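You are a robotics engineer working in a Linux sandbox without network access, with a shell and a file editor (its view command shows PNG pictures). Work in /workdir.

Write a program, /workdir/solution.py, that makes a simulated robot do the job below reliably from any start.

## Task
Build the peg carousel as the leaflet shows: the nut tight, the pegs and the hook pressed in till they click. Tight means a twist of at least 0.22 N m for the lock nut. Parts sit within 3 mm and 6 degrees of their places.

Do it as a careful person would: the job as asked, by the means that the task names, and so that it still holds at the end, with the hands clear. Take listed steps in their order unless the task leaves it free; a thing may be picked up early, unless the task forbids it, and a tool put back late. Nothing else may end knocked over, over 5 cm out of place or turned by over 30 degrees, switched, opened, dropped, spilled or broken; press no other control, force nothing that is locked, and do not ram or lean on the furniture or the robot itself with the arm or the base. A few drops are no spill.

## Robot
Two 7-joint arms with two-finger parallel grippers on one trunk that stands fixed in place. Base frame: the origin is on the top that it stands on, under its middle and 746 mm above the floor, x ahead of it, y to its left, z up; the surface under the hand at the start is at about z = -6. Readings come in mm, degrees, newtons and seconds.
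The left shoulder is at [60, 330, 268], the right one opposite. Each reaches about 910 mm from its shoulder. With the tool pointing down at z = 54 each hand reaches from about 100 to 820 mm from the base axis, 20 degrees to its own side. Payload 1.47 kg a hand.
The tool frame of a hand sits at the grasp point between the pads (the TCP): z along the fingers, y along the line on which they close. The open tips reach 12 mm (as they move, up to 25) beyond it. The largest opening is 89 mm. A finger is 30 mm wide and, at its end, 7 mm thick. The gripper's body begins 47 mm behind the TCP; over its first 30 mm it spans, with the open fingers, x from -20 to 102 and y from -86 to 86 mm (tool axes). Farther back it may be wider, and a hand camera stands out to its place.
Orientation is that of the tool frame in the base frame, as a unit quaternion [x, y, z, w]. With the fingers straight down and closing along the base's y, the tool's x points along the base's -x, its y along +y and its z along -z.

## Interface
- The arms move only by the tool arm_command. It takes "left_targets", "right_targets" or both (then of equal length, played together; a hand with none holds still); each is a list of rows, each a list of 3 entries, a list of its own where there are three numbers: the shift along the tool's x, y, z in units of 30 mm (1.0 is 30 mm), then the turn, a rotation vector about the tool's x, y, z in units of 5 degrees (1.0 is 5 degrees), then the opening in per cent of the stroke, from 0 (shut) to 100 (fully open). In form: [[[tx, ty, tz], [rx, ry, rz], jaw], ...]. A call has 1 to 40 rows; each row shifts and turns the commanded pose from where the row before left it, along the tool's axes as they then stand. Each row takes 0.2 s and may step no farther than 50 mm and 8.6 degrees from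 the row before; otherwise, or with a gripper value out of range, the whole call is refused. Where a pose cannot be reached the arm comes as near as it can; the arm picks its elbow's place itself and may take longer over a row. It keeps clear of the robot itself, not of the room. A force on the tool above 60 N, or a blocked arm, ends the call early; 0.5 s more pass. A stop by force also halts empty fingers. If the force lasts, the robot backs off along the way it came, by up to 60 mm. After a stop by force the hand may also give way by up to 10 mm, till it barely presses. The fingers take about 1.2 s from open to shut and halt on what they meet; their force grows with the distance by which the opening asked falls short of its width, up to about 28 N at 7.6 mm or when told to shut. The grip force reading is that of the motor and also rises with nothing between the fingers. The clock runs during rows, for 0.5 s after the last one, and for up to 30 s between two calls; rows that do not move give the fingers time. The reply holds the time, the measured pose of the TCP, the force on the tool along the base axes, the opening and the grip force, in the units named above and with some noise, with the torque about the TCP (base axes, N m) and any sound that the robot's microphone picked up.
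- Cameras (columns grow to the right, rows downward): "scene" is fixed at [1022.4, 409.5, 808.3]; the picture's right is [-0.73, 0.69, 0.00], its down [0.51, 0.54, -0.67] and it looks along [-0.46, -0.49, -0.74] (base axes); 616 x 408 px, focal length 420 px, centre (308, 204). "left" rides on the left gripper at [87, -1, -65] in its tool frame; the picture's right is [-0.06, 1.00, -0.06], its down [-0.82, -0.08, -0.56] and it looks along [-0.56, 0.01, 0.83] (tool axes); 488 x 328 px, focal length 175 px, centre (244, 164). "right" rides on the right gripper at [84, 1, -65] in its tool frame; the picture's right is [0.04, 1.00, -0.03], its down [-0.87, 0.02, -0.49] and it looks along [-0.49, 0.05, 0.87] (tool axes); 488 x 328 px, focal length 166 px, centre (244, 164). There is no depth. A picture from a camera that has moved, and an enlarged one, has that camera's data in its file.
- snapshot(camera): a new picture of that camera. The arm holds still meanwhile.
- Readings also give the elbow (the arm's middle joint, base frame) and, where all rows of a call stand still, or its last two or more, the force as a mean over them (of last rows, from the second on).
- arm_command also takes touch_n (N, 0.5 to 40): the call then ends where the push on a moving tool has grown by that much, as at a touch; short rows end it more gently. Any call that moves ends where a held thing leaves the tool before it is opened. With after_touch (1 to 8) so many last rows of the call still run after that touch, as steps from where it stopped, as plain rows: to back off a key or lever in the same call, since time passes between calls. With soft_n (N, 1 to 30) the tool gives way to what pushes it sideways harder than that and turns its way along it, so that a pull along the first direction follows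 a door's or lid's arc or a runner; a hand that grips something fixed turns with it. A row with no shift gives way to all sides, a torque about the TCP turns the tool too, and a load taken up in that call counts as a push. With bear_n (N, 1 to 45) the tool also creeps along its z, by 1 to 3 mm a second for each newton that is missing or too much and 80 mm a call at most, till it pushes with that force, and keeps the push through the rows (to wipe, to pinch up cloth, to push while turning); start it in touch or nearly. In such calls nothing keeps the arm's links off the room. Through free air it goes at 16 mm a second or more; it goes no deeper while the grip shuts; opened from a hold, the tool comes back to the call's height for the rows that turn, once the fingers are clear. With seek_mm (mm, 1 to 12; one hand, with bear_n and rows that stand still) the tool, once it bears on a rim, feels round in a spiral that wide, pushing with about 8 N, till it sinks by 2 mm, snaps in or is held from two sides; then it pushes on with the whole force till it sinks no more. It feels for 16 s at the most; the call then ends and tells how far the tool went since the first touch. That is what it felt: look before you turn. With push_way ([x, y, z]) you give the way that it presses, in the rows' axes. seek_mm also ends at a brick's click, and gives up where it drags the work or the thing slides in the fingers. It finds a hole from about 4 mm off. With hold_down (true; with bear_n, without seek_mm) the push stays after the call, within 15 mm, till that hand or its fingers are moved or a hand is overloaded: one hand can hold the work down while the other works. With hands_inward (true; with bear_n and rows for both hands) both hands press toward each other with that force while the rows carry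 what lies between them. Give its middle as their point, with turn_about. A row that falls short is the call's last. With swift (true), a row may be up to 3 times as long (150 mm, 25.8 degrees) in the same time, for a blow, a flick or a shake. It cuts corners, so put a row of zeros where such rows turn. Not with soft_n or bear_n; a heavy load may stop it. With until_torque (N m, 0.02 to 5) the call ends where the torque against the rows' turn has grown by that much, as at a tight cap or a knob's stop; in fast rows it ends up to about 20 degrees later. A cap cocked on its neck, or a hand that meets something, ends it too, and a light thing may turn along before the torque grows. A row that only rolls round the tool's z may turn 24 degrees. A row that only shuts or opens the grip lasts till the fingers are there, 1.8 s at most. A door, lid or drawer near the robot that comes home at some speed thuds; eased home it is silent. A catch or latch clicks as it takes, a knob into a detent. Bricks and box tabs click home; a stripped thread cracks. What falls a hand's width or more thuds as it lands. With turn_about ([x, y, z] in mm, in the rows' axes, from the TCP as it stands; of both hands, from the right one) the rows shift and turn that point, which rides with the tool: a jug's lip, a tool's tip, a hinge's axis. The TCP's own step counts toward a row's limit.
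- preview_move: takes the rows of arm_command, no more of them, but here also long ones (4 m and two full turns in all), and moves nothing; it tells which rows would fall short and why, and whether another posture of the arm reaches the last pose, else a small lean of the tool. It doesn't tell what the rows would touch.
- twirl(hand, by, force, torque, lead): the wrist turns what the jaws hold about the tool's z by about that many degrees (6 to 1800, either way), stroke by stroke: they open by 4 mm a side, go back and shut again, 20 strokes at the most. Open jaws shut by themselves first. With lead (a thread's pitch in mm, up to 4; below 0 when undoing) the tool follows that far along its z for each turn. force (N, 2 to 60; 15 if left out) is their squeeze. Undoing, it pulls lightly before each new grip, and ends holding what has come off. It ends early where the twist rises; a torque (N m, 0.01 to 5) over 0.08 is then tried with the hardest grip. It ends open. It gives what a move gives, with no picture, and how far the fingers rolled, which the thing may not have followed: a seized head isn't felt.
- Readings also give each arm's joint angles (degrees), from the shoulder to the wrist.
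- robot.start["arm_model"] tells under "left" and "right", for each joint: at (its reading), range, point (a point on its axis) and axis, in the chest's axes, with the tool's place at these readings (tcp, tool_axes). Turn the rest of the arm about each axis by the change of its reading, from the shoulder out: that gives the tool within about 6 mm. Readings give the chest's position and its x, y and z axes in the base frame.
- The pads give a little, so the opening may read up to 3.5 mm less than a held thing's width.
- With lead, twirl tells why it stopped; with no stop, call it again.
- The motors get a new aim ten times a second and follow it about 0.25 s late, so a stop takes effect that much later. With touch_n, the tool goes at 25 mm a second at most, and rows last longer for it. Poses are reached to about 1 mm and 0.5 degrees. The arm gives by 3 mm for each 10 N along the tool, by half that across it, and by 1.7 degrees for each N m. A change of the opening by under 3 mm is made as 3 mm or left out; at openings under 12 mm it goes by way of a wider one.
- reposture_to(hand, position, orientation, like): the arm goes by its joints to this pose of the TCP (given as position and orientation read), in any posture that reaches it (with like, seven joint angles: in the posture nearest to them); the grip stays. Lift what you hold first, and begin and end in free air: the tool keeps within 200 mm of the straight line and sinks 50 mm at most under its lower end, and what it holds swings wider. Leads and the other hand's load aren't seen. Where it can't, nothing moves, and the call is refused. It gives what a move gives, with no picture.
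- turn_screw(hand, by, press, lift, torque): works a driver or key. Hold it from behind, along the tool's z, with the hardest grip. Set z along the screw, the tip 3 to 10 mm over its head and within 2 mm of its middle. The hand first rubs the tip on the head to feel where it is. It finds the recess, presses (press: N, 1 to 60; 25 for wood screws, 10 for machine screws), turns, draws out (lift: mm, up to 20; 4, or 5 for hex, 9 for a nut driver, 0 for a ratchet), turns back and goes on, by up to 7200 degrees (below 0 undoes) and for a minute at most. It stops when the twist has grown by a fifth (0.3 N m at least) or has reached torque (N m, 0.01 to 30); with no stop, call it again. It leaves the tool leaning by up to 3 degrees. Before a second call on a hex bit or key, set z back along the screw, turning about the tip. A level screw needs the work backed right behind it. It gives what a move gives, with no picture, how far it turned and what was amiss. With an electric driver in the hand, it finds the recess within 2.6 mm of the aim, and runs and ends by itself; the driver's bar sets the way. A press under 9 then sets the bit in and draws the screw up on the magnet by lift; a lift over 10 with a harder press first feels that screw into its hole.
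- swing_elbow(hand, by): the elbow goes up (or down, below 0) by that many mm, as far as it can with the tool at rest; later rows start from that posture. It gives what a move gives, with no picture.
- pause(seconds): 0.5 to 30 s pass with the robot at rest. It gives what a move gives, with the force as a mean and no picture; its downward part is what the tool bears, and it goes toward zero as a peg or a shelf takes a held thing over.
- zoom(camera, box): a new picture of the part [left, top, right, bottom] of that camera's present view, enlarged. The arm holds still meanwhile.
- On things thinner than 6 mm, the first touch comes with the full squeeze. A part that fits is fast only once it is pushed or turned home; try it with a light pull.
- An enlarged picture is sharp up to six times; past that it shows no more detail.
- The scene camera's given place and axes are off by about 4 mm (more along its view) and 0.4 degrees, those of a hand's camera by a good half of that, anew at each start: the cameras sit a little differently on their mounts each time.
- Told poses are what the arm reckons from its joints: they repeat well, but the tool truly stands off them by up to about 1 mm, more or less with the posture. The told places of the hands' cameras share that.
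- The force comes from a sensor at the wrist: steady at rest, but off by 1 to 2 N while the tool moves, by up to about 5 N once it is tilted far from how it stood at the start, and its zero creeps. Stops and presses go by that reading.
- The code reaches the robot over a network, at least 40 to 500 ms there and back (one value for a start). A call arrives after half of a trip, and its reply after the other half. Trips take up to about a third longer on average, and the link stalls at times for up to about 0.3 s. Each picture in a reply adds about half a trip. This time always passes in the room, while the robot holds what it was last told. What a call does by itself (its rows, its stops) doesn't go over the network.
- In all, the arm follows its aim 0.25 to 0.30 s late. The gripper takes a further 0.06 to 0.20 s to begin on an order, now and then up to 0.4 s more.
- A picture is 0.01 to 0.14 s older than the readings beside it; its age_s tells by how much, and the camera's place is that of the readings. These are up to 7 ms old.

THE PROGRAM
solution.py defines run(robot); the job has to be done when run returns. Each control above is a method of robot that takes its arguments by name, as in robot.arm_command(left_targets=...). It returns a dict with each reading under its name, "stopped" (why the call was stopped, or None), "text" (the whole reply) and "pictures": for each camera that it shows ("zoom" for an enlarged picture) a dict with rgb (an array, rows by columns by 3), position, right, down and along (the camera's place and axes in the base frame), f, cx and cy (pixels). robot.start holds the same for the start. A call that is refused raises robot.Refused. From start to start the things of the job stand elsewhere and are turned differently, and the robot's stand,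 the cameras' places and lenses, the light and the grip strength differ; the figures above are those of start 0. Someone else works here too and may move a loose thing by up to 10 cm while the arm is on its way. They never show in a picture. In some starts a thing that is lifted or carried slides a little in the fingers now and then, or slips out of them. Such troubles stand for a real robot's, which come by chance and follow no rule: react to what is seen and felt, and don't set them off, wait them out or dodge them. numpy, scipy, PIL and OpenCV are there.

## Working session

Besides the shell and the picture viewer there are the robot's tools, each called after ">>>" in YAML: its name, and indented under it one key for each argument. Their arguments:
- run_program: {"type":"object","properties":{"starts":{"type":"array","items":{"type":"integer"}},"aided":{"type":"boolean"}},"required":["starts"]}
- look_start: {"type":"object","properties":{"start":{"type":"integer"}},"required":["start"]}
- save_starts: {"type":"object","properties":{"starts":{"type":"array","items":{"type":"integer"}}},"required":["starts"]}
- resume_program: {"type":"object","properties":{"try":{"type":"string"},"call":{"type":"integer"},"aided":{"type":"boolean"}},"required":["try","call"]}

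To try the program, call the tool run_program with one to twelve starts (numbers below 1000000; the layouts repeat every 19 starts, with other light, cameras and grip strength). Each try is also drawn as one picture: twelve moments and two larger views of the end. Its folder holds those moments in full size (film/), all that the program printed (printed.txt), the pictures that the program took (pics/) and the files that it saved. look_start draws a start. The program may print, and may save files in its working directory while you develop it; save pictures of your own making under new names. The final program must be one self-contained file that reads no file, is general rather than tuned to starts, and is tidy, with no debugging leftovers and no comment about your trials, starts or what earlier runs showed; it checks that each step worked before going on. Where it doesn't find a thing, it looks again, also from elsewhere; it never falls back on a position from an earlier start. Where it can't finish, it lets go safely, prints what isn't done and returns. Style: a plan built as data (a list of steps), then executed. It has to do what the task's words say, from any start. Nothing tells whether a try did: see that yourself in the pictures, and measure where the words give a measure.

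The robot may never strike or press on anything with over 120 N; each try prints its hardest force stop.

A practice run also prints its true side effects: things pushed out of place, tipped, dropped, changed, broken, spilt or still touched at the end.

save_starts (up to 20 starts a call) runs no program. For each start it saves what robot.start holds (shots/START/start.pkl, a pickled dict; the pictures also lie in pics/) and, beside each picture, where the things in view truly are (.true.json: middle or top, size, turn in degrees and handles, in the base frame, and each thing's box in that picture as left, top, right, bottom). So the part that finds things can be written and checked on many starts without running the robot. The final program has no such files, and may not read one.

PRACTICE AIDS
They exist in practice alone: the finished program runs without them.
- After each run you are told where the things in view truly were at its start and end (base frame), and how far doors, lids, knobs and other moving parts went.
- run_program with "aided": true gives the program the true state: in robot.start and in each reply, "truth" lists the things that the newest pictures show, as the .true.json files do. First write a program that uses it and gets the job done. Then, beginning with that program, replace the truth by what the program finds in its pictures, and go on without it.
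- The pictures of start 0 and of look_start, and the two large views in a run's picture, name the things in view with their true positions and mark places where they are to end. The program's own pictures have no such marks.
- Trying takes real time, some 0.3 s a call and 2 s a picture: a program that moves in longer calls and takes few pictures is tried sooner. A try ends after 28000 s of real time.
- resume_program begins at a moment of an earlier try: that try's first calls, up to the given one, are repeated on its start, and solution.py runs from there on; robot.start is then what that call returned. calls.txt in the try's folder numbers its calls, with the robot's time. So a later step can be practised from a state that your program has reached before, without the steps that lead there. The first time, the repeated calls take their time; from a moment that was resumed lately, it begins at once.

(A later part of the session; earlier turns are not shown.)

```bash
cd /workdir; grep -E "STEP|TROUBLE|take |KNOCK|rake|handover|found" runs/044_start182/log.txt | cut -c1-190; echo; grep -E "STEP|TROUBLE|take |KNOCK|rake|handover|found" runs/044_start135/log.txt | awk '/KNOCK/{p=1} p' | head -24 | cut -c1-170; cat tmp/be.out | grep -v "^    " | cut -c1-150
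```

```text
   0    0   ==== STEP 0 find the hub t 0.00
  10    3   ==== STEP 1 measure the hub t 11.10
  47   23   ==== STEP 2 find the parts t 47.20
 143   65   found [6, 1, 6, 6, 1]
 143   65   ==== STEP 3 set in arm 1 t 91.80
 173   69   take arm [-206.3 -19.0 -45.2] right cost 0.34 w 12 28 tilt 3.59 2 1 truth [0.03 0.47 -0.05]
 189   78   TROUBLE set in arm 1: the fingers shut to 0 mm on the arm, not 12 mm
 222   92   found [6, 1, 6, 6, 1]
 222   92   TROUBLE set in arm 1: the arm is no longer where it was seen
 232   96   take arm [-204.7 -76.3 -45.0] right cost 0.56 w 12 28 tilt 3.51 2 1 truth [-0.35 -0.39 -0.18]
 285  118   ==== STEP 4 set in arm 2 t 213.70
 297  123   take arm [-285.4 63.4 -44.9] right cost 2.33 w 12 28 tilt 1.18 2 1 truth [-0.13 0.23 -0.28]
 349  142   ==== STEP 5 set in arm 3 t 258.60
 361  147   take arm [-229.7 123.3 -46.0] right cost 1.81 w 12 20 tilt 2.21 2 1 truth [-0.11 -0.27 -0.20]
 411  167   ==== STEP 6 set in arm 4 t 303.50
 423  172   take arm [-348.3 -93.6 -66.9] right cost 1.29 w 12 28 tilt 8.61 2 1 truth [-0.42 -0.26 -0.21]
 464  189   ==== STEP 7 set in arm 5 t 344.30
 475  194   take arm [-179.5 21.9 -50.2] right cost 2.00 w 12 28 tilt 13.58 2 3 truth [-0.03 0.17 0.08]
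 526  217   ==== STEP 8 clear the gap beside the rack t 391.70
 527  217   ==== STEP 9 set in the last arm t 391.70
 542  222   TROUBLE set in the last arm: the fingers cannot get at the arm
 559  226   TROUBLE set in the last arm: the fingers cannot get at the arm
 578  232   take arm [-17.6 -137.0 -46.5] right cost 6.31 w 25 33 tilt 0.00 2 3 truth [-3.07 -3.32 -14.6]
 606  240   handover [160.0 0.00 130.0] [0.13 0.99 -0.03] [0.13 -0.99 -0.03] 0.09
 682  268   ==== STEP 10 knock t 497.70
 697  273   rake yellow peg left False False [200.8 148.8 45.2 200.8 148.8 -34.8 235.8 148.8 -34.8]
 751  297   found [6, 1, 6, 6, 1]
 751  297   TROUBLE knock: the yellow peg had to be raked out first
 771  301   rake yellow peg left False False [228.6 155.0 45.2 228.6 155.0 -34.8 258.9 172.5 -34.8]
 875  326   found [6, 1, 6, 6, 1]
 875  326   TROUBLE knock: the yellow peg had to be raked out first
 895  331   rake yellow peg left False False [232.8 156.1 45.2 232.8 156.1 -34.8 263.1 173.6 -34.8]
 954  354   found [6, 1, 6, 6, 1]
 954  354   TROUBLE knock: the yellow peg had to be raked out first
 974  362   take arm [-73.1 -1.24 -3.51] right cost 1.64 w 25 41 tilt 0.00 2 1 truth [-0.07 0.20 -0.69]
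1015  375 KNOCKED to [-109.7 99.2 -48.9]
1015  375   ==== STEP 11 set the lock nut on t 747.50
1027  380   take lock nut [147.2 9.99 -53.9] left cost 0.34 w 36 52 tilt 1.67 2 3
1060  392   TROUBLE set the lock nut on: an arm has left its socket
1107  411   found [5, 1, 6, 6, 1]
1139  419   found [5, 1, 6, 6, 1]
1162  427   found [5, 1, 6, 6, 1]
1202  447   found [5, 1, 6, 6, 1]
1252  469   found [5, 1, 6, 6, 1]
1252  469   TROUBLE set the lock nut on: no arm is to be seen
1285  479   found [5, 1, 6, 6, 1]
1316  487   found [5, 1, 6, 6, 1]
1338  495   found [5, 1, 6, 6, 1]
1377  515   found [5, 1, 6, 6, 1]
1424  536   found [5, 1, 6, 6, 1]
1424  536   TROUBLE set the lock nut on: no arm is to be seen
1455  546   found [5, 1, 6, 6, 1]
1479  554   found [5, 1, 6, 6, 1]
1500  562   found [5, 1, 6, 6, 1]
1540  582   found [5, 1, 6, 6, 1]
1611  606   found [5, 1, 6, 6, 1]
1611  606   TROUBLE set the lock nut on: no arm is to be seen
1643  616   found [5, 1, 6, 6, 1]
1677  624   found [5, 1, 6, 6, 1]
1699  632   found [5, 1, 6, 6, 1]
1736  652   found [5, 1, 6, 6, 1]
1791  670   TROUBLE vantage
1814  676   found [6, 1, 6, 6, 1]
1847  684   take lock nut [-136.4 111.8 -44.1] right cost 2.41 w 36 52 tilt 12.27 2 1
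1889  698   TROUBLE set the lock nut on: a lock nut lay in the way of the arm
1902  703   take arm [-111.0 98.9 -55.3] right cost 4.22 w 12 28 tilt 30.00 2 3 truth [-0.12 -0.06 0.16]
1967  731   take lock nut [-129.1 -80.2 -53.0] right cost 0.41 w 36 52 tilt 1.75 2 1
2058  753   ==== STEP 12 tighten the lock nut t 1505.90
2836  850   TROUBLE The carousel is built.

 537  230 KNOCKED to [-129.2 99.4 -48.3]
 537  230   ==== STEP 11 set the lock nut on t 363.40
 550  235   take lock nut [47.9 -117.0 -53.2] left cost 0.97 w 36 52 tilt 1.75 2 3
 579  246   TROUBLE set the lock nut on: an arm has left its socket
 624  265   found [5, 1, 6, 6, 1]
 644  273   found [5, 1, 6, 6, 1]
 674  283   found [5, 1, 6, 6, 1]
 713  303   found [5, 1, 6, 6, 1]
 758  325   found [5, 1, 6, 6, 1]
 758  325   TROUBLE set the lock nut on: no arm is to be seen
 790  335   found [5, 1, 6, 6, 1]
 810  344   found [5, 1, 6, 6, 1]
 837  354   found [5, 1, 6, 6, 1]
 872  374   found [5, 1, 6, 6, 1]
 918  395   found [5, 1, 6, 6, 1]
 918  395   TROUBLE set the lock nut on: no arm is to be seen
 949  405   found [5, 1, 6, 6, 1]
 968  413   found [5, 1, 6, 6, 1]
 997  423   found [5, 1, 6, 6, 1]
1036  443   found [5, 1, 6, 6, 1]
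1082  464   found [5, 1, 6, 6, 1]
1082  464   TROUBLE set the lock nut on: no arm is to be seen
1111  474   found [5, 1, 6, 6, 1]
1130  482   found [5, 1, 6, 6, 1]
1011 106 73s free what lies under rack: yellow had to be raked out first
1000 133 44s 
1001 134 90s yellow 6: a red lay in way of yellow
1002 135 69s red 6: a hook lay in way of red
1003 136 66s red 6: a hook lay in way of red
1004 137 63s 
1005 138 75s yellow 6: a red lay in way of yellow | set hook on: no hook is to be seen | FAIL@37 []
1006 139 148s free what lies under rack: a yellow lay in way of red | free what lies under rack: red had to be raked out first
1007 102 63s set hook on: no hook is to be seen | FAIL@37 []
1008 141 47s 
1009 47 55s 
1010 105 56s yellow 6: a hook lay in way of yellow
1012 107 66s yellow 5: a hook lay in way of yellow
1013 51 51s 
1014 71 67s 
1015 129 47s 
1016 130 41s set hook on: no hook is to be seen | FAIL@37 []
1017 131 97s free what lies under rack: yellow had to be raked out first | yellow 6: a hook lay in way of yellow
1018 151 60s 
```

View /workdir/runs/044_start182/film.png

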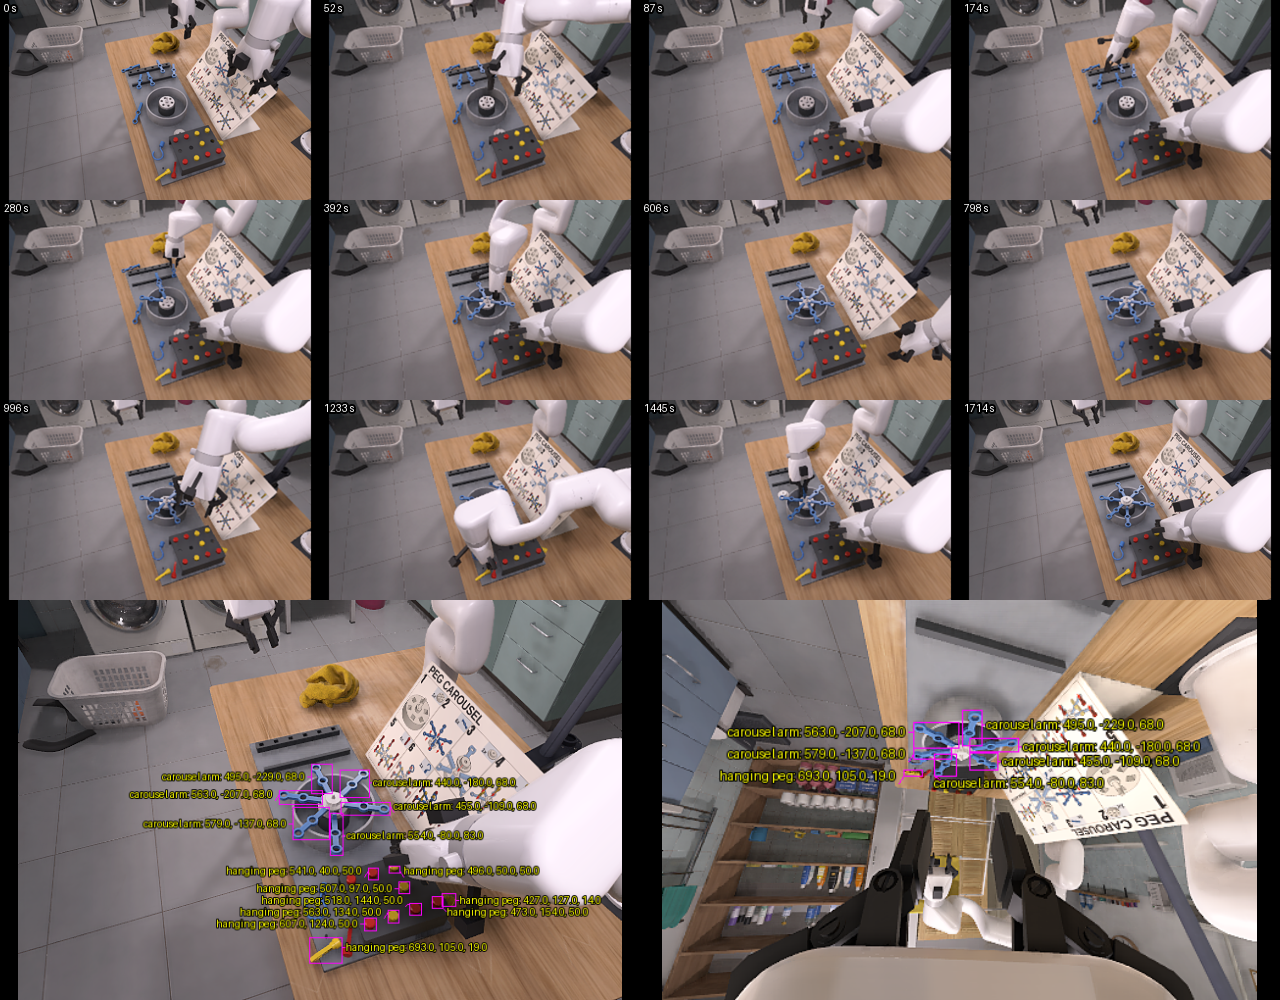

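```bash
cd /workdir && awk '$2>=250 && $2<=268 || $2>=376 && $2<=392' runs/044_start182/log.txt | cut -c1-175
```

```text
 632  250       arm_co r 1  [543.8 -1.20 201.3] F [0.10 -0.10 1.00] Tz 0.07 w 41.00 J [7, 24, 5, 122, 104, 75, -45]  
 635  251       arm_co r 2 {'touch_n': 7} [536.9 -55.9 203.3] F [-0.20 0.40 0.70] Tz 0.01 w 41.00 J [3, 21, 2, 125, 99, 81, -45]  
 640  252       repost r 0  [507.8 -465.2 330.9] F [-0.10 -0.10 0.70] Tz 0.00 w 41.00 J [-10, 12, -26, 89, 35, 102, 53]  
 641  253   split [5.00 8.80 5.20 140.8 104.5 78.9 131.8] [44.5 36.7 0.01 76.4 0.10 66.8 -55.5] [461.6 33.2 219.8] [420.3 -47.0 158.8] [515.2 -118.0 161.2]
 645  254       repost l 0  [420.5 -47.4 159.3] F [0.20 0.50 -0.30] Tz 0.02 w 12.10 J [24, 22, 2, 108, 52, 72, 38]  
 650  255       repost l 0  [515.1 -117.9 161.0] F [0.20 0.40 -0.70] Tz 0.01 w 12.10 J [42, 36, 3, 76, -1, 66, -54]  
 651  256       arm_co l 1  [515.7 -118.2 148.8] F [0.30 0.30 -0.50] Tz 0.01 w 12.10 J [42, 37, 3, 77, -2, 65, -54]  
 653  257       arm_co l 1 {'touch_n': 5} [514.0 -118.2 129.5] F [0.30 0.60 -0.60] Tz 0.01 w 12.10 J [42, 38, 3, 79, -2, 62, -54]  
 656  259     refit arm 0.74 208 [0.41 0.14 0.97 0.01 0.75 -0.08] #59
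 656  259     hub 0.68 113 [-0.33 0.06 -0.00 0.00 0.00 0.48]
 656  259     refit arm 0.95 134 [0.07 -0.39 0.00 0.00 0.00 -0.31] #60
 656  259     refit arm 0.96 251 [-0.31 -0.21 -0.00 0.00 0.00 -0.96] #61
 656  259     refit arm 0.94 248 [0.44 0.00 0.00 -0.00 -0.00 -0.70] #62
 656  259     refit arm 0.88 421 [-0.48 0.07 -0.00 -0.00 0.00 0.54] #63
 656  259     refit arm 0.95 420 [-0.07 0.14 -0.00 -0.00 0.00 -0.13] #64
 659  260       arm_co l 1 {'touch_n': 4} [515.3 -119.5 113.7] F [0.40 0.20 -0.60] Tz 0.01 w 12.10 J [42, 39, 3, 79, -3, 61, -52]  
 660  261       arm_co l 1 {'touch_n': 4} [514.0 -119.1 114.7] F [0.40 0.20 -0.50] Tz 0.01 w 12.10 J [42, 39, 3, 79, -3, 61, -52]  
 662  262       arm_co l 1 {'touch_n': 4} [515.3 -118.4 114.0] F [0.20 0.40 -0.20] Tz 0.01 w 12.10 J [42, 40, 3, 78, -2, 62, -52]  
 663  263       arm_co l 1 {'touch_n': 4} [514.7 -119.5 114.0] F [0.40 0.50 -0.60] Tz 0.00 w 12.10 J [43, 39, 1, 79, -1, 61, -53]  
 666  264       arm_co l 1 {'touch_n': 4} [514.6 -118.9 97.2] F [0.30 0.50 1.70] Tz 0.01 w 12.10 J [43, 40, 1, 80, -2, 58, -53]  
 666  264   lowered 0.94 [0.09 0.23] [0.30 0.50 1.70]
 674  265       arm_co l 1  [514.2 -118.8 95.7] F [0.50 0.20 -0.20] Tz 0.02 w 19.90 J [43, 41, 1, 80, -1, 59, -53]  
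 680  266       arm_co l 2 {'touch_n': 14} [514.5 -119.4 142.1] F [0.50 0.10 -0.20] Tz 0.01 w 19.90 J [43, 38, 2, 77, -2, 64, -53]  
 682  268     refit arm 0.95 404 [0.34 0.19 0.23 0.16 0.13 0.01] #65
 682  268     hub 0.90 1992 [-0.04 -0.46 -0.00 0.00 0.00 0.07]
 682  268     refit arm 0.95 160 [0.06 0.03 0.00 -0.00 -0.00 -0.33] #66
 682  268     refit arm 0.95 281 [0.19 0.03 0.00 -0.00 0.00 -0.25] #67
 682  268     refit arm 0.95 254 [-0.16 -0.11 0.00 0.00 0.00 -0.11] #68
 682  268     refit arm 0.88 422 [-0.02 -0.19 -0.00 -0.00 0.00 0.02] #69
 682  268     refit arm 0.95 424 [-0.36 -0.31 -0.00 0.00 0.00 0.49] #70
 682  268     refit arm 0.94 399 [0.18 0.34 0.00 -0.00 -0.00 0.01] #71
 682  268   ==== STEP 10 knock t 497.70
1018  376       repost r 0  [508.3 -465.4 329.8] F [-0.60 -0.30 0.40] Tz -0.03 w 41.00 J [-10, 12, -26, 89, 35, 102, 53]  
1020  377       repost l 0  [492.7 -7.90 149.1] F [0.40 0.70 -0.80] Tz 0.00 w 88.90 J [37, 18, 1, 106, -2, 53, 39]  
1025  379       repost l 0  [488.8 -15.9 148.1] F [0.40 0.30 -0.90] Tz -0.02 w 88.90 J [40, 10, 2, 125, -48, 28, -97]  
1026  380     refit lock nut 0.97 287 [-0.02 -0.13 0.13 -1.80 -0.99 0.67] #108
1027  380   take lock nut [147.2 9.99 -53.9] left cost 0.34 w 36 52 tilt 1.67 2 3
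1030  381       repost l 0  [533.7 -11.9 110.0] F [0.40 0.50 -0.80] Tz 0.00 w 88.90 J [33, 29, 2, 96, 0, 55, -78]  
1032  382       arm_co l 1  [533.8 -11.6 110.1] F [0.40 0.50 -0.90] Tz 0.01 w 51.90 J [33, 29, 2, 96, 0, 55, -78]  
1032  383     refit lock nut 0.99 62 [-0.66 -0.63 -0.01 0.00 -0.01 0.35] #109
1036  384       arm_co l 2 {'touch_n': 5} [530.7 -11.0 40.5] F [0.40 0.40 -0.60] Tz 0.01 w 51.90 J [32, 35, 3, 99, -1, 46, -78]  
1040  385       arm_co l 1  [530.7 -11.0 40.9] F [0.50 0.60 -0.50] Tz 0.01 w 35.50 J [32, 35, 3, 99, -1, 46, -78]  
1044  386       arm_co l 1 {'touch_n': 14} [531.0 -11.3 63.7] F [0.50 0.30 -1.20] Tz 0.01 w 35.50 J [32, 33, 3, 98, -1, 49, -77]  
1049  387       arm_co l 2 {'touch_n': 7} [604.6 -26.8 63.4] F [0.40 0.60 -0.70] Tz 0.00 w 35.50 J [31, 46, 1, 75, 0, 58, -81]  
1053  388       arm_co l 2 {'touch_n': 14} [603.8 -27.7 111.5] F [0.40 0.60 -1.00] Tz 0.00 w 35.50 J [31, 43, 2, 73, 0, 64, -81]  
1055  389       repost l 0  [507.6 -158.5 170.3] F [0.00 -0.10 -0.90] Tz 0.01 w 35.50 J [46, 42, 1, 64, 0, 72, -67]  
1058  390       arm_co l 1 {'touch_n': 5} [508.4 -156.9 151.3] F [0.50 0.40 -0.90] Tz 0.01 w 35.50 J [46, 42, 1, 68, -1, 68, -67]  
1060  392     refit lock nut 0.87 222 [1.60 -0.42 0.74 1.05 0.29 -0.01] #110
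1060  392     hub 0.83 1407 [0.11 0.06 -0.00 0.00 0.00 -0.04]
1060  392     refit arm 0.96 309 [0.05 -0.16 -0.00 0.00 0.00 0.17] #111
1060  392     refit arm 0.95 224 [0.02 -0.08 0.00 0.00 0.00 0.17] #112
1060  392     refit arm 0.87 280 [-0.17 -0.14 -0.00 0.00 0.00 0.09] #113
1060  392     refit arm 0.98 333 [-0.07 -0.03 -0.00 0.00 0.00 0.17] #114
1060  392     refit arm 0.95 81 [-0.01 0.02 -0.00 0.00 0.00 0.17] #115
1060  392     refit arm 0.00 168 [0.00 0.00 0.00 -0.00 -0.00 -0.00] #116
1060  392   
1060  392   TROUBLE set the lock nut on: an arm has left its socket
```

```bash
cd /workdir && awk '$2>=712' runs/044_start182/log.txt | grep -E "refit arm|hub |STEP|take |lowered|sought|screwing|stroke|refit lock|wrench" | cut -c1-150
```

```text
1934  717     refit arm 0.88 286 [-0.06 0.14 1.53 -0.00 0.76 0.07] #251
1934  717     hub 0.58 62 [-0.03 -0.00 0.00 -0.00 -0.00 -0.58]
1934  717     refit arm 0.96 350 [-0.02 -0.00 -0.00 0.00 0.00 0.94] #252
1934  717     refit arm 0.97 351 [-0.25 0.11 -0.00 -0.00 0.00 0.43] #253
1934  717     refit arm 0.87 326 [0.10 -0.09 -0.00 0.00 0.00 0.75] #254
1934  717     refit arm 0.92 320 [-0.03 0.05 -0.00 -0.00 0.00 0.07] #255
1934  717     refit arm 0.84 173 [0.07 0.04 0.00 0.00 -0.00 0.29] #256
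1948  722   lowered 1.43 [0.91 0.41] [0.30 -0.30 1.30]
1956  726     refit arm 0.98 463 [-0.65 0.60 0.46 -0.21 0.36 -0.29] #257
1956  726     hub 0.93 1855 [0.21 -0.01 0.00 0.00 -0.00 0.16]
1956  726     refit arm 0.95 357 [0.06 0.03 0.00 0.00 0.00 -0.37] #258
1956  726     refit arm 0.96 383 [-0.01 0.21 -0.00 -0.00 0.00 -0.16] #259
1956  726     refit arm 0.93 263 [0.08 -0.07 0.00 0.00 -0.00 -0.02] #260
1956  726     refit arm 0.92 236 [-0.00 0.11 -0.00 -0.00 0.00 0.01] #261
1956  726     refit arm 0.87 166 [-0.00 0.07 0.00 0.00 -0.00 -0.17] #262
1957  726     refit arm 0.97 457 [-0.33 0.34 0.00 -0.00 0.00 -0.36] #263
1966  731     refit lock nut 0.98 288 [0.12 -0.58 0.46 -1.65 0.40 1.31] #264
1967  731   take lock nut [-129.1 -80.2 -53.0] right cost 0.41 w 36 52 tilt 1.75 2 1
1973  734     refit lock nut 0.99 141 [-0.13 -0.26 -0.01 0.00 0.00 -0.13] #265
1995  741     refit lock nut 0.83 174 [-0.52 -0.09 -0.15 0.95 -0.06 0.25] #266
1995  741     hub 0.92 1609 [-0.22 -0.07 -0.00 -0.00 -0.00 0.12]
1996  741     refit arm 0.97 316 [0.04 0.08 -0.00 -0.00 0.00 0.04] #267
1996  741     refit arm 0.96 254 [-0.00 0.07 -0.00 -0.00 0.00 -0.33] #268
1996  741     refit arm 0.96 205 [0.08 -0.04 -0.00 0.00 0.00 -0.06] #269
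1996  741     refit arm 0.94 348 [-0.14 0.05 -0.00 -0.00 0.00 -0.21] #270
1996  741     refit arm 0.92 254 [0.09 0.07 -0.00 0.00 0.00 -0.14] #271
1996  741     refit arm 0.71 245 [-0.08 0.11 -0.00 -0.00 0.00 -0.21] #272
2009  746   lowered 4.93 [0.46 0.42] [-0.10 -0.60 0.20]
2017  747   sought 3.73 [0.69 0.51]
2057  753     refit lock nut 0.86 305 [-0.35 -1.50 2.92 -8.04 -0.35 0.43] #273
2058  753     hub 0.84 1236 [0.20 -0.22 -0.00 0.00 -0.00 -0.08]
2058  753     refit arm 0.99 226 [-0.20 0.18 -0.00 -0.00 0.00 -0.24] #274
2058  753     refit arm 0.99 179 [-0.03 -0.16 -0.00 0.00 -0.00 0.47] #275
2058  753     refit arm 0.98 167 [0.06 0.12 -0.00 -0.00 0.00 -0.05] #276
2058  753     refit arm 0.97 221 [0.02 -0.18 -0.00 0.00 -0.00 0.31] #277
2058  753     refit arm 0.82 220 [0.28 -0.66 -0.00 0.00 0.00 0.20] #278
2058  753     refit arm 0.92 194 [-0.32 -0.05 -0.00 0.00 0.00 0.06] #279
2058  753   ==== STEP 12 tighten the lock nut t 1505.90
2059  753   screwing left 50.00 [-125.4 -4.77 11.7]
2113  767   stroke 2064.00 15.30 [-0.20 -0.50 0.90]
2164  773   stroke 1824.00 14.20 [-0.20 -0.20 0.60]
2208  778   stroke 1584.00 12.80 [-0.10 -0.40 0.70]
2244  783   stroke 1344.00 12.10 [-0.10 -0.50 0.60]
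2283  788   stroke 1104.00 10.90 [-0.10 -0.60 0.40]
2332  793   stroke 864.00 9.40 [-0.30 -0.50 0.70]
2385  798   stroke 624.00 8.70 [-0.40 0.10 0.70]
2443  804   stroke 384.00 7.90 [-0.30 0.00 0.30]
2517  808   stroke 144.00 7.90 [-0.20 -0.20 0.60]
2591  813   stroke -96.00 7.20 [-0.10 0.00 0.50]
2658  819   stroke -336.00 6.50 [-0.20 -0.50 0.50]
2819  842   wrench [0.00 0.00 0.00 0.12 0.16 0.18 0.16 0.15 0.07 0.08 0.20 0.23 0.25 0.27 0.30 0.33 0.38 0.46 0.50]
2819  842   stroke -576.00 6.00 [-4.20 1.00 1.10]
2835  850     hub 0.59 2127 [-0.11 -0.39 -0.00 0.00 0.00 -1.00]
2835  850     refit arm 0.92 346 [-0.09 -0.11 0.00 0.00 -0.00 1.40] #280
2835  850     refit arm 0.95 335 [-0.01 -0.08 0.00 0.00 -0.00 0.97] #281
2835  850     refit arm 0.88 337 [0.02 -0.23 0.00 0.00 -0.00 -2.00] #282
2835  850     refit arm 0.95 336 [-0.17 -0.11 0.00 0.00 -0.00 -0.22] #283
2835  850     refit arm 0.00 379 [-0.00 0.00 -0.00 -0.00 -0.00 0.00] #284
2836  850     refit arm 0.90 352 [-0.03 -0.24 0.00 0.00 -0.00 1.43] #285
2836  850     refit lock nut 0.88 277 [-0.15 -0.02 -0.61 -0.00 -0.00 -0.00] #286
```

```bash
cd /workdir && awk '$2>=742 && $2<=850' runs/044_start182/log.txt | grep -vE "refit|hub |stroke" | sed 's/arm_co //; s/J \[[^]]*\]//' | awk '$2<=779 || $2>=795 && $2<=809 || $2>=840' | cut -c1-170; grep stroke runs/044_start184/log.txt | awk '{printf "%s:%s ",$4,$5}'; cat tmp/zz.py; python tmp/zz.py 044_start182 740 741 752 753 849 850
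```

```text
1999  742       r 1 {'touch_n': 4} [508.6 -158.1 136.7] F [0.10 -0.20 0.10] Tz -0.02 w 35.10   
2001  743       r 1 {'touch_n': 4} [509.6 -157.5 137.9] F [0.10 -0.20 0.10] Tz -0.02 w 35.10   
2002  744       r 1 {'touch_n': 4} [507.9 -158.0 137.7] F [0.20 -0.10 0.10] Tz -0.02 w 35.10   
2004  745       r 1 {'touch_n': 4} [508.5 -158.4 137.6] F [0.60 0.00 0.20] Tz -0.02 w 35.10   
2009  746       r 1 {'touch_n': 4} [508.9 -157.5 122.8] F [-0.10 -0.60 0.20] Tz -0.04 w 35.10  stopped in row 1 (right hand): the force on the tool changed by as much as 
2009  746   lowered 4.93 [0.46 0.42] [-0.10 -0.60 0.20]
2017  747       r 5 {'bear_n': 9} [509.1 -157.6 121.6] F [-4.10 -2.20 7.90] Tz 0.00 w 35.10   
2017  747   sought 3.73 [0.69 0.51]
2045  748       r 24 {'bear_n': 14} [509.8 -157.3 120.8] F [-5.50 -2.80 14.6] Tz 0.05 w 35.10   
2045  748   wiggled 2.93 [1.25 0.91]
2053  749       r 1  [509.7 -157.6 121.4] F [0.40 -0.40 0.10] Tz -0.01 w 44.10   
2055  750       r 2 {'touch_n': 14} [507.4 -158.0 155.7] F [0.20 -0.40 -0.10] Tz -0.02 w 44.10   
2056  751       r 1 {'touch_n': 14} [508.0 -157.5 164.6] F [0.40 -0.40 0.30] Tz -0.02 w 44.10   
2058  753   ==== STEP 12 tighten the lock nut t 1505.90
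2059  753   screwing left 50.00 [-125.4 -4.77 11.7]
2061  754       repost r 0  [508.2 -465.5 330.8] F [0.30 -0.60 0.80] Tz 0.01 w 44.10   
2063  755       repost l 0  [508.7 -157.7 146.4] F [0.70 -0.10 -0.20] Tz 0.02 w 88.50   
2065  756       repost r 0  [476.5 -321.7 118.7] F [0.30 -0.30 0.80] Tz 0.04 w 44.10   
2066  757       r 1  [476.6 -321.9 118.7] F [0.20 -0.30 0.70] Tz 0.03 w 37.80   
2069  758       r 2 {'touch_n': 5} [485.3 -280.3 82.5] F [0.30 -0.60 0.60] Tz 0.05 w 37.80   
2070  759       r 1  [485.4 -280.6 82.7] F [-0.20 -0.60 0.90] Tz -0.01 w 26.10   
2071  760       l 1  [508.4 -157.6 146.3] F [0.70 -0.10 -0.20] Tz 0.03 w 46.00   
2072  761       l 1  [508.4 -157.6 146.3] F [1.00 0.00 -0.30] Tz 0.02 w 46.00   
2075  762       l 1 {'touch_n': 5} [508.6 -157.9 117.2] F [1.20 -0.30 2.20] Tz 0.01 w 46.00   
2079  763       l 1 {'touch_n': 5} [508.7 -157.9 117.1] F [0.50 0.60 3.50] Tz 0.03 w 46.00   
2083  764       l 1 {'touch_n': 5} [508.9 -157.9 117.1] F [0.20 0.50 3.00] Tz 0.03 w 46.40   
2087  765       l 1 {'touch_n': 5} [508.7 -158.0 116.9] F [1.20 0.10 3.90] Tz 0.04 w 46.40   
2094  766       l 1  [508.2 -158.7 119.2] F [-0.60 0.50 6.80] Tz 0.04 w 35.50   
2113  767       l 10 {'bear_n': 3, 'until_torque': 0.12} [509.1 -156.8 115.4] F [2.10 -0.30 2.00] Tz 0.04 w 35.10   
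2119  768       l 1  [508.2 -157.2 113.9] F [0.80 0.00 -0.30] Tz 0.02 w 46.40   
2129  769       l 10  [508.4 -156.8 115.0] F [1.00 0.10 0.00] Tz 0.02 w 46.40   
2133  770       l 1 {'touch_n': 5} [508.1 -158.0 114.2] F [1.00 0.10 -0.30] Tz 0.03 w 46.40   
2137  771       l 1 {'touch_n': 5} [507.9 -158.0 115.1] F [0.70 -0.10 -0.40] Tz 0.02 w 46.40   
2143  772       l 1  [508.2 -157.8 115.3] F [0.60 0.00 -0.10] Tz 0.03 w 35.10   
2164  773       l 10 {'bear_n': 3, 'until_torque': 0.12} [509.1 -157.9 114.3] F [1.70 -1.00 2.10] Tz 0.05 w 35.10   
2169  774       l 1  [508.6 -157.4 111.5] F [1.10 0.00 -0.30] Tz 0.02 w 46.40   
2181  775       l 11  [508.5 -157.6 111.7] F [0.80 0.10 -0.30] Tz 0.02 w 46.40   
2185  776       l 1 {'touch_n': 5} [509.1 -157.8 114.3] F [0.90 0.20 -0.40] Tz 0.02 w 46.40   
2191  777       l 1  [508.9 -157.7 114.0] F [0.20 0.30 -0.30] Tz 0.02 w 35.10   
2208  778       l 10 {'bear_n': 3, 'until_torque': 0.12} [508.9 -158.3 112.9] F [0.50 1.00 2.20] Tz 0.06 w 35.10   
2213  779       l 1  [508.8 -158.2 110.6] F [0.90 -0.10 -0.50] Tz 0.03 w 46.40   
2352  795       l 11  [508.4 -156.9 108.4] F [0.90 0.20 -0.10] Tz 0.03 w 46.00   
2356  796       l 1 {'touch_n': 5} [507.8 -158.0 109.2] F [0.70 0.10 -0.30] Tz 0.03 w 46.00   
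2363  797       l 1  [508.0 -157.8 109.5] F [0.30 0.30 0.60] Tz 0.01 w 35.10   
2385  798       l 10 {'bear_n': 3, 'until_torque': 0.12} [508.3 -158.5 108.8] F [-0.80 1.70 3.00] Tz 0.07 w 35.10   
2392  799       l 1  [508.3 -158.5 108.7] F [0.60 0.10 -0.40] Tz 0.03 w 46.40   
2405  800       l 11  [508.4 -157.6 107.4] F [0.70 0.90 1.90] Tz 0.00 w 46.40   
2410  801       l 1 {'touch_n': 5} [508.2 -157.9 107.4] F [0.50 0.20 0.80] Tz 0.04 w 46.40   
2414  802       l 1 {'touch_n': 5} [508.1 -158.0 108.3] F [0.60 0.10 -0.40] Tz 0.03 w 46.40   
2420  803       l 1  [508.5 -158.3 109.0] F [0.10 0.60 -0.10] Tz 0.03 w 35.90   
2443  804       l 10 {'bear_n': 3, 'until_torque': 0.12} [509.4 -158.4 108.0] F [-0.60 1.30 2.90] Tz 0.06 w 35.90   
2449  805       l 1  [508.9 -157.9 106.7] F [1.50 0.10 2.20] Tz 0.04 w 46.00   
2463  806       l 11  [509.3 -157.9 107.5] F [-0.60 1.20 3.30] Tz 0.01 w 46.00   
2473  807       l 1  [508.8 -158.2 108.7] F [-1.40 1.80 5.00] Tz 0.04 w 35.90   
2517  808       l 40 {'bear_n': 3, 'until_torque': 0.12} [508.6 -158.3 108.0] F [1.00 -0.20 2.90] Tz 0.06 w 35.90   
2523  809       l 1  [508.2 -158.3 106.7] F [0.80 0.10 0.30] Tz 0.03 w 46.00   
2809  840       l 1  [509.1 -158.5 106.1] F [0.40 0.00 -0.20] Tz 0.41 w 34.70   
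2814  841       l 1  [509.1 -158.5 106.1] F [0.50 -0.10 -0.50] Tz 0.49 w 34.70   
2819  842       l 1  [509.0 -158.5 106.1] F [0.40 -0.40 0.00] Tz 0.53 w 35.10   
2819  842   wrench [0.00 0.00 0.00 0.12 0.16 0.18 0.16 0.15 0.07 0.08 0.20 0.23 0.25 0.27 0.30 0.33 0.38 0.46 0.50]
2823  843       l 1  [508.9 -158.6 106.0] F [0.80 -0.30 -0.30] Tz 0.02 w 46.00   
2824  844       r 1  [485.0 -281.0 82.3] F [0.20 -0.10 0.60] Tz 0.01 w 37.80   
2826  845       l 1 {'touch_n': 14} [509.2 -158.4 136.4] F [0.50 0.30 -0.50] Tz 0.02 w 46.00   
2829  846       r 2 {'touch_n': 7} [476.4 -321.5 118.8] F [0.40 -0.30 0.50] Tz 0.03 w 37.80   
2831  847       repost r 0  [507.9 -465.3 330.9] F [0.20 -0.20 0.50] Tz -0.01 w 37.80   
2834  848       repost l 0  [568.3 145.8 331.3] F [0.70 0.30 -0.50] Tz -0.03 w 46.00   
2836  850   TROUBLE The carousel is built.
2064.00:15.09 1824.00:13.89 1584.00:12.89 1344.00:11.39 1104.00:10.19 864.00:9.59 624.00:8.49 384.00:7.89 144.00:6.99 -96.00:6.79 """zz.py RUN call... : montage of the zooms of these calls"""
import sys,glob,re,cv2,numpy as np
d='/workdir/runs/'+sys.argv[1]
calls=[l.split() for l in open(d+'/calls.txt') if 'zoom' in l]
fs=sorted(glob.glob(d+'/pics/*_zoom.png'),key=lambda f:int(re.findall(r'(\d+)_zoom',f)[0])); assert len(fs)==len(calls),(len(fs),len(calls))
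tiles=[]
for c,f in zip(calls,fs):
    if c[0] in sys.argv[2:]:
        im=cv2.resize(cv2.imread(f),(400,269)); cv2.putText(im,c[0]+' '+c[1]+'s',(5,20),0,0.7,(0,255,0),2); tiles.append(im)
while len(tiles)%4: tiles.append(tiles[0]*0)
cv2.imwrite('/workdir/tmp/a.png',np.vstack([np.hstack(tiles[k:k+4]) for k in range(0,len(tiles),4)]))
```

View /workdir/tmp/a.png

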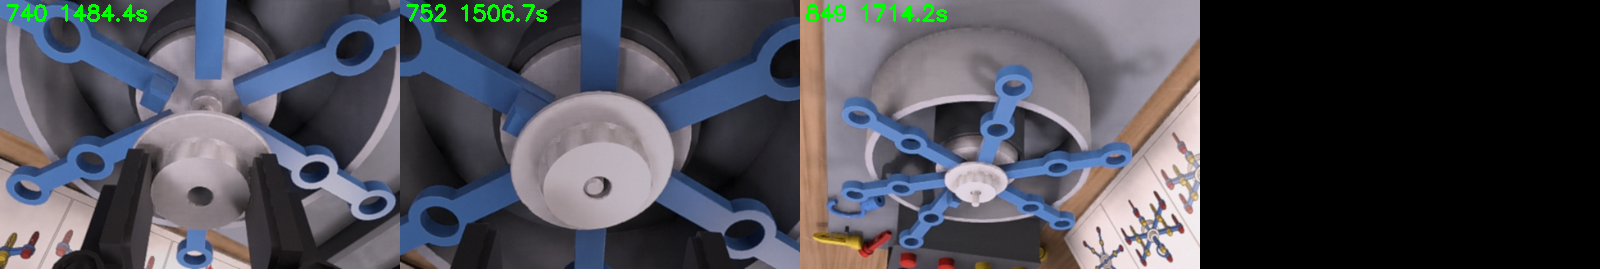

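```bash
cd /workdir && export OMP_NUM_THREADS=1 OPENBLAS_NUM_THREADS=1; awk '$2>=60 && $2<=65 || $2>=217 && $2<=249' runs/044_start182/log.txt | grep -vE "repost" | sed 's/J \[[^]]*\]//' | cut -c1-150; cat src/d_parts.py | sed -n 1,110p; sed -n 100,185p src/e_find.py
```

```text
 104   65   survey ((-30, 420), (-205, 240)) #0
 109   65     try hook 0.86 [174.0 -82.0 -49.0] 6 0.88 685
 113   65     try arm 0.62 [-27.0 -127.0 -40.0] 9 0.72 737
 114   65     try arm 0.15 [390.0 11.0 38.0] 11 0.05 667
 116   65     try arm 0.14 [417.0 -4.00 23.0] 10 0.15 702
 116   65     try arm 0.13 [-30.0 158.0 41.0] 2 0.15 228
 117   65     try arm 0.11 [366.0 17.0 44.0] 4 0.15 715
 120   65     try yellow peg 0.88 [234.0 152.0 -61.0] 7 0.92 339
 121   65     try yellow peg 0.79 [300.0 -130.0 -55.0] 11 0.87 384
 124   65     try red peg 0.78 [300.0 -76.0 -49.0] 7 0.85 297
 129   65     try lock nut 0.65 [147.0 11.0 -58.0] 5 0.92 406
 129   65     refit arm 0.75 845 [-0.28 -0.53 -0.26 1.03 -0.47 -0.15] #1
 129   65   survey ((-460, 30), (-205, 240)) #2
 136   65     try arm 0.92 [-190.0 -19.0 -37.0] 7 0.86 1109
 137   65     try arm 0.87 [-190.0 -82.0 -40.0] 6 0.89 1087
 138   65     try arm 0.90 [-268.0 62.0 -37.0] 7 0.85 1060
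 139   65     try arm 0.72 [-214.0 116.0 -40.0] 11 0.88 1059
 140   65     try arm 0.56 [-349.0 -109.0 -64.0] 10 0.72 1024
 143   65   found [6, 1, 6, 6, 1]
 143   65   ==== STEP 3 set in arm 1 t 91.80
 525  217     refit arm 0.90 452 [0.14 -0.08 0.37 0.36 0.31 -0.09] #48
 526  217     hub 0.77 111 [0.41 0.54 0.00 -0.00 -0.00 0.60]
 526  217     refit arm 0.95 325 [-0.29 -0.44 -0.00 0.00 0.00 -0.04] #49
 526  217     refit arm 0.97 112 [-0.11 0.00 0.00 -0.00 -0.00 -0.59] #50
 526  217     refit arm 0.93 402 [-0.15 -0.31 -0.00 0.00 0.00 -0.10] #51
 526  217     refit arm 0.91 196 [-0.30 -0.02 -0.00 0.00 0.00 -1.02] #52
 526  217     refit arm 0.90 437 [-0.20 -0.16 -0.00 0.00 0.00 -0.79] #53
 526  217   ==== STEP 8 clear the gap beside the rack t 391.70
 527  217   ==== STEP 9 set in the last arm t 391.70
 530  218       arm_co r 1  [477.8 -131.4 141.5] F [0.30 -0.30 -0.10] Tz 0.01 w 88.90   
 536  222     refit arm 0.89 525 [0.49 -0.06 0.29 -1.08 0.18 -0.03] #54
 542  222   
 542  222   TROUBLE set in the last arm: the fingers cannot get at the arm
 553  226     refit arm 0.87 508 [0.04 0.12 0.09 0.01 0.12 -0.02] #55
 559  226   
 559  226   TROUBLE set in the last arm: the fingers cannot get at the arm
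 570  229       arm_co r 1  [628.9 -133.0 161.1] F [0.20 0.00 -0.20] Tz -0.02 w 88.90   
 574  231       arm_co r 2  [574.0 -291.3 106.0] F [0.10 -0.20 0.50] Tz 0.04 w 88.90   
 574  232     refit arm 0.89 535 [0.12 0.06 0.13 0.20 -0.16 0.01] #56
 578  232   take arm [-17.6 -137.0 -46.5] right cost 6.31 w 25 33 tilt 0.00 2 3 truth [-3.07 -3.32 -14.6]
 583  234       arm_co r 1  [673.0 -172.2 97.9] F [-0.20 -0.20 0.00] Tz 0.00 w 33.10   
 584  235     refit arm 0.85 319 [-0.92 -0.12 0.25 0.02 -0.00 0.06] #57
 588  236       arm_co r 2 {'touch_n': 5} [672.7 -173.4 28.2] F [0.20 -0.10 0.00] Tz 0.02 w 33.10   
 593  237       arm_co r 1  [672.6 -173.2 28.1] F [0.20 -0.20 0.00] Tz 0.02 w 25.00   
 596  238       arm_co r 1 {'touch_n': 14} [672.2 -173.3 32.4] F [0.20 -0.10 0.00] Tz 0.01 w 25.00   
 600  239       arm_co r 2 {'touch_n': 7} [697.1 -211.7 32.2] F [-0.10 -0.10 -0.50] Tz 0.01 w 25.00   
 605  240       arm_co r 2 {'touch_n': 14} [696.6 -211.1 97.9] F [0.10 -0.10 -0.20] Tz 0.00 w 25.00   
 606  240   handover [160.0 0.00 130.0] [0.13 0.99 -0.03] [0.13 -0.99 -0.03] 0.09
 609  241       arm_co r 2  [696.3 -211.0 161.6] F [0.50 -0.20 0.50] Tz 0.02 w 25.00   
 616  243       arm_co l 1  [568.3 145.5 331.3] F [0.20 0.20 -0.50] Tz -0.02 w 28.10   
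 621  246     refit arm 0.85 510 [0.26 -0.40 0.15 -0.24 -0.44 0.25] #58
 626  247       arm_co l 2 {'touch_n': 5} [460.7 32.3 219.9] F [0.30 0.40 -0.30] Tz -0.04 w 28.10   
 627  248       arm_co l 1 {'touch_n': 5} [461.5 33.3 219.8] F [0.20 0.40 -0.50] Tz -0.02 w 28.10   
 629  249       arm_co l 1  [461.4 33.2 219.6] F [0.20 0.40 -0.50] Tz -0.05 w 12.10   


# ---------------------------------------------------------------- the parts

EYES = (47.2, 93.0)
OPENINGS, RELEASE = (16, 8), 8   # how much wider than a part the fingers open
THREAD_START, NUT_HOME, HOOK_HOME, LEAD = 16.0, 8.0, 22.5, 1.25

# A pair of faces to pinch: the frame's y is the closing line. A round one has the part's z as its axis.
Pinch = namedtuple("Pinch", "frame width is_round cost")
Grips = namedtuple("Grips", "tools pinches costs groups seats passes")


@dataclass(eq=False)
class Kind:
    """What is known of a kind of part, in its own frame (z up when it is built in)."""

    name: str
    colour: str
    count: int
    shape: Shape
    bulk: Shape      # a simpler shape that holds it
    anchor: tuple    # a point well inside it
    stances: list    # the ways it may lie, apart from its heading
    homes: list      # its places in a rack
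    pinches: list    # the first is the one to seat it by
    spins: range     # the turns about its z that give the same assembly
    entry: float     # how far above its seat it first meets the carousel
    bed: Shape       # what it sits on there
    lean: float      # how far the tool may lean while it seats it

    def __post_init__(self):
        self.skin = self.shape.skin(5)
        self.middle = (self.skin.min(0) + self.skin.max(0)) / 2
        self.is_round = len(self.spins) > 6
        self.proof = 0.5 if self.colour == "yellow" else 0.6   # the share of its outline that must show
        self.top = self.shape[self.shape.bounds[1][:, 2] > 1]


@dataclass(eq=False)
class Part:
    kind: Kind
    T: np.ndarray
    pinch: Pinch = None
    racked: bool = False
    clicked: bool = False
    misses: int = 0

    @property
    def bulk(self):
        return self.kind.bulk.at(self.T)

    @property
    def skin(self):
        return apply(self.T, self.kind.skin)

    @property
    def middle(self):
        return apply(self.T, self.kind.middle)


ARM = Kind(
    "arm", "blue", 6,
    shape=union(box((-6, 37), 6, (0, 8)), box((57, 83), 6, (0, 8)), box(5, 5, (-15, 0)),
                *(ring(7.5, 12.4, (0, 8), 12).at(shift(x)) for x in EYES)),
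    bulk=union(box((-6, 93), 6, (0, 8)), box(5, 5, (-15, 0)), *(disc(12.6, (0, 8)).at(shift(x)) for x in EYES)),
    anchor=(66, 0, 4),
    stances=[turn(y=pitch) @ turn(x=roll) for roll in (0, 90, 180, 270) for pitch in (-14, 0, 14)],
    homes=[shift(-296.3, y, -41.7) for y in (-105, -63, -21, 21, 63, 105)],
    pinches=[Pinch(shift(16, 0, 4) @ DOWN, 12, False, 0),
             Pinch(shift(EYES[1], 0, 4) @ DOWN, 25, True, 0.5),
             Pinch(shift(EYES[0], 0, 4) @ DOWN, 25, True, 3),
             Pinch(shift(88, 0, 4) @ turn(x=90), 8, False, 0),
             Pinch(shift(z=-9) @ turn(z=90) @ DOWN, 10, False, 4)],
    spins=range(1), entry=15, lean=30,
    bed=union(JIG, *(box((18, 130), 7, (0, 8)).at(turn(z=yaw)) for yaw in (-60, 60))).at(shift(-SOCKET_RADIUS)))
NUT = Kind(
    "lock nut", "pale", 1,
    shape=union(disc(26.5, (0, 3.5)), disc(17.7, (0, 13))), bulk=union(disc(26.5, (0, 3.5)), disc(18, (0, 13))),
    anchor=(0, 0, 5), stances=[turn(), turn(x=180), turn(x=138)], homes=[],
    pinches=[Pinch(shift(z=8.5) @ DOWN, 36, True, 0), Pinch(shift(z=2) @ DOWN, 53, True, 3)],
    spins=range(0, 360, 15), entry=16.5, bed=disc(60, (-20, 0)), lean=30)
PEG_STANCES = ((76, 10), (76, 80), (94, 10), (94, 80), (45, 45), (0, 0))
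YELLOW, RED = (Kind(
    colour + " peg", colour, 6,
    shape=union(disc(10, (0, 10)), disc(10, (12, 10), 0.8), disc(7.4, (-8, 0)), box(6, 4, (-42, -8)),
                box(6, 4, (-54, -42), (0.5, 1))),
    bulk=union(disc(10, (0, 12)), disc(7.4, (-8, 0)), disc(6.3, (-54, -8))),
    anchor=(0, 0, -12), stances=[turn(y=lean) @ turn(z=roll) for lean, roll in PEG_STANCES],
    homes=[shift(x, y) for y in (-34, 104, 12, 58) for x in (200, 248, 296)],
    pinches=[Pinch(shift(z=5) @ DOWN, 20, True, 0), Pinch(shift(z=-30) @ DOWN, 8, True, 0),
             Pinch(shift(z=-21) @ turn(x=90), 66, False, 2)],
    spins=range(0, 360, 15), entry=54, bed=disc(14, (-20, 0)), lean=45) for colour in ("yellow", "red"))
HOOK_SHAPE = union(disc(9, (0, 22.5)), wire(3, [(0, 22), (0, 29)] + [(20.5 * np.cos(a), 57 + 20.5 * np.sin(a))
                                                                    for a in np.radians(np.linspace(212, -12, 11))]))
HOOK = Kind(
    "hook", "blue", 1, shape=HOOK_SHAPE, bulk=HOOK_SHAPE, anchor=(0, 0, 12),
    stances=[turn()] + [turn(x=lean) @ turn(z=face) for lean in (84, 98) for face in (0, 180)], homes=[],
    pinches=[Pinch(shift(z=50) @ DOWN, 6, False, 0), Pinch(shift(z=11) @ turn(z=90) @ DOWN, 18, True, 0),
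             Pinch(shift(z=57) @ turn(z=90) @ DOWN, 46, False, 2)],
    spins=range(0, 360, 180), entry=10, bed=disc(60, (-20, 0)), lean=30)
KINDS = (ARM, NUT, YELLOW, RED, HOOK)


def pad_places(kind, pinch):
    """Pitch, side and depth of the fingertips at which the pads lie on a pinch alone, and what they cover of it."""
    plane = lattice(range(-22, 23), [pinch.width / 2 - 0.5], range(-32, 33))
    faces = plane[kind.shape.distance(apply(pinch.frame, plane)) < 0]
    whole = apply(inv(pinch.frame), kind.shape.skin(2))
    for pitch in range(0, 360, 15):
                if met.mean() > 0.63 and len(met) > 40 and norm(untwist(inv(board @ home) @ part.T)) < 3.5:
                    found.append(part)
    return found


@lru_cache(None)
def templates(kind, pitch):
    """For each stance and heading: the turn, and voxel offsets from the anchor inside and beside the part."""
    cloud = np.random.default_rng(0).uniform(kind.skin.min(0) - 14, kind.skin.max(0) + 14, (8000, 3))
    inside = cloud[kind.shape.distance(cloud) < -1.2][:40]
    out = []
    for stance in kind.stances:
        around, skin = apply(stance, cloud[:1500]), apply(stance, kind.skin)
        gap = norm(around[:, None, :2] - skin[::3, :2], axis=2).min(1)
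        beside = cloud[np.argsort(np.abs(gap - 10) + 0.2 * np.abs(around[:, 2] - skin[:, 2].mean()))[:20]]
        if kind is NUT:
            beside[:7] = (0, 0, 13 * (stance[2, 2] > 0))   # the mouth of its bore
        for yaw in range(0, 360, 60 if kind is NUT else 10):
            T = turn(z=yaw) @ stance
            out.append((T, np.round(apply(T, np.r_[inside, beside] - kind.anchor) / pitch).astype(int)))
    return tuple(np.array(column) for column in zip(*out))


def search(kind, scene, area, photos):
    """Finds parts of a kind in an area of the board, until none is missing or nothing more fits.

    The photos vote by colour for the voxels that they see; the part's templates that match the votes best are fitted.
    """
    board, known, solids, pitch, pad = scene.board, scene.parts, scene.solids, 3.0, 32
    low, high = np.array([*area, (TABLE_TOP + 2, 50)]).T
    counts = ((high - low) / pitch).astype(int)
    voxels = np.float32(apply(board, np.indices(counts).reshape(3, -1).T * pitch + low))
    pixels = [np.float32(photo.project(voxels)).reshape(counts[0], -1, 2) for photo in photos]
    coarse = voxels.reshape(*counts, 3)[::3, ::3, ::3] + 3
    says = np.float32([0.2 + photo.sees(coarse.reshape(-1, 3)).reshape(coarse.shape[:3]) for photo in photos])
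    says = [say[np.ix_(*(np.arange(count) // 3 for count in counts))] for say in says / np.maximum(says.sum(0), 3)]
    images = [cv2.GaussianBlur(photo.score(kind.colour), (0, 0), 1.5) for photo in photos]
    explained = [part.bulk for part in known if part.kind.colour == kind.colour] + scene.furniture
    if kind is NUT:
        explained.append(disc(37, (-10, 0)).at(board))
    found, failures, untried = [], 0, np.ones(len(voxels), bool)
    turns, offsets = templates(kind, pitch)
    weights, most = np.float32(np.r_[np.full(40, 1 / 40), np.full(20, -1 / 20)]), 50000 if kind is NUT else 1500
    while failures < (8 if kind is NUT else 4) and sum(part.kind is kind for part in known + found) < kind.count:
        for (photo, image), shape in product(zip(photos, images), explained):
            photo.paint(image, shape, 0, 3)
        votes = sum(say * sample(image, where).reshape(counts) for say, image, where in zip(says, images, pixels))
        relief = (votes - cv2.blur(votes, (31, 31))).ravel()
        seeds = np.flatnonzero((relief > 0.1) & untried)[::2]
        seeds = seeds[np.argsort(-relief[seeds])[:3 * most]]
        seeds = seeds[solids.distance(voxels[seeds]) > 1][:most] if len(seeds) else seeds
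        if len(seeds) == 0:
            break
        padded = np.pad(votes, pad, "edge")
        strides = np.array(padded.strides) // padded.itemsize
        flat = (np.array(np.unravel_index(seeds, counts)).T + pad) @ strides
        scores = np.array([padded.ravel()[flat[:, None] + offset @ strides] @ weights for offset in offsets])
        if kind is NUT:
            scores *= np.where(solids.distance(voxels[seeds] - (0, 0, 14)) < 0, 1, 0.7)
        spot = voxels[seeds[scores.max(0).argmax()]]
        scores *= norm(voxels[seeds] - spot, axis=1) < 50
        best = scores.max(1)
        of_each_stance = [row[best[row].argmax()] for row in np.arange(len(best)).reshape(len(kind.stances), -1)]
        fits = []
        for k in {*np.argsort(-best)[:4], *of_each_stance}:
            if best[k] > max(0.7 * best.max(), 0.1):
                T = pose(voxels[seeds[scores[k].argmax()]], board[:3, :3]) @ turns[k] @ inv(pose(kind.anchor))
                fits.append(locate(Part(kind, T), photos))
                if kind in (YELLOW, RED):
                    fits.append(locate(Part(kind, T @ shift(z=-42) @ turn(y=180)), photos))
        fits = [(T, met) for T, met in fits if solids.distance(apply(T, kind.skin)).min() > -4
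                and apply(inv(board) @ T, kind.middle)[1] > TABLE_EDGE - 8]
        T, met = max(fits, key=lambda fit: (fit[1] - 0.6).sum(), default=(None, np.zeros(1)))
        note(2, 'try', kind.name, best.max(), apply(inv(board), spot), len(fits), met.mean(), len(met))
        if met.mean() > kind.proof and len(met) > 60:
            found.append(Part(kind, locate(Part(kind, T), photos, reaches=(4, 3, 2, 1.5, 1))[0]))
            explained = [found[-1].bulk]
        else:
            failures += 1
            untried &= norm(voxels - spot, axis=1) > 25
    return found
```

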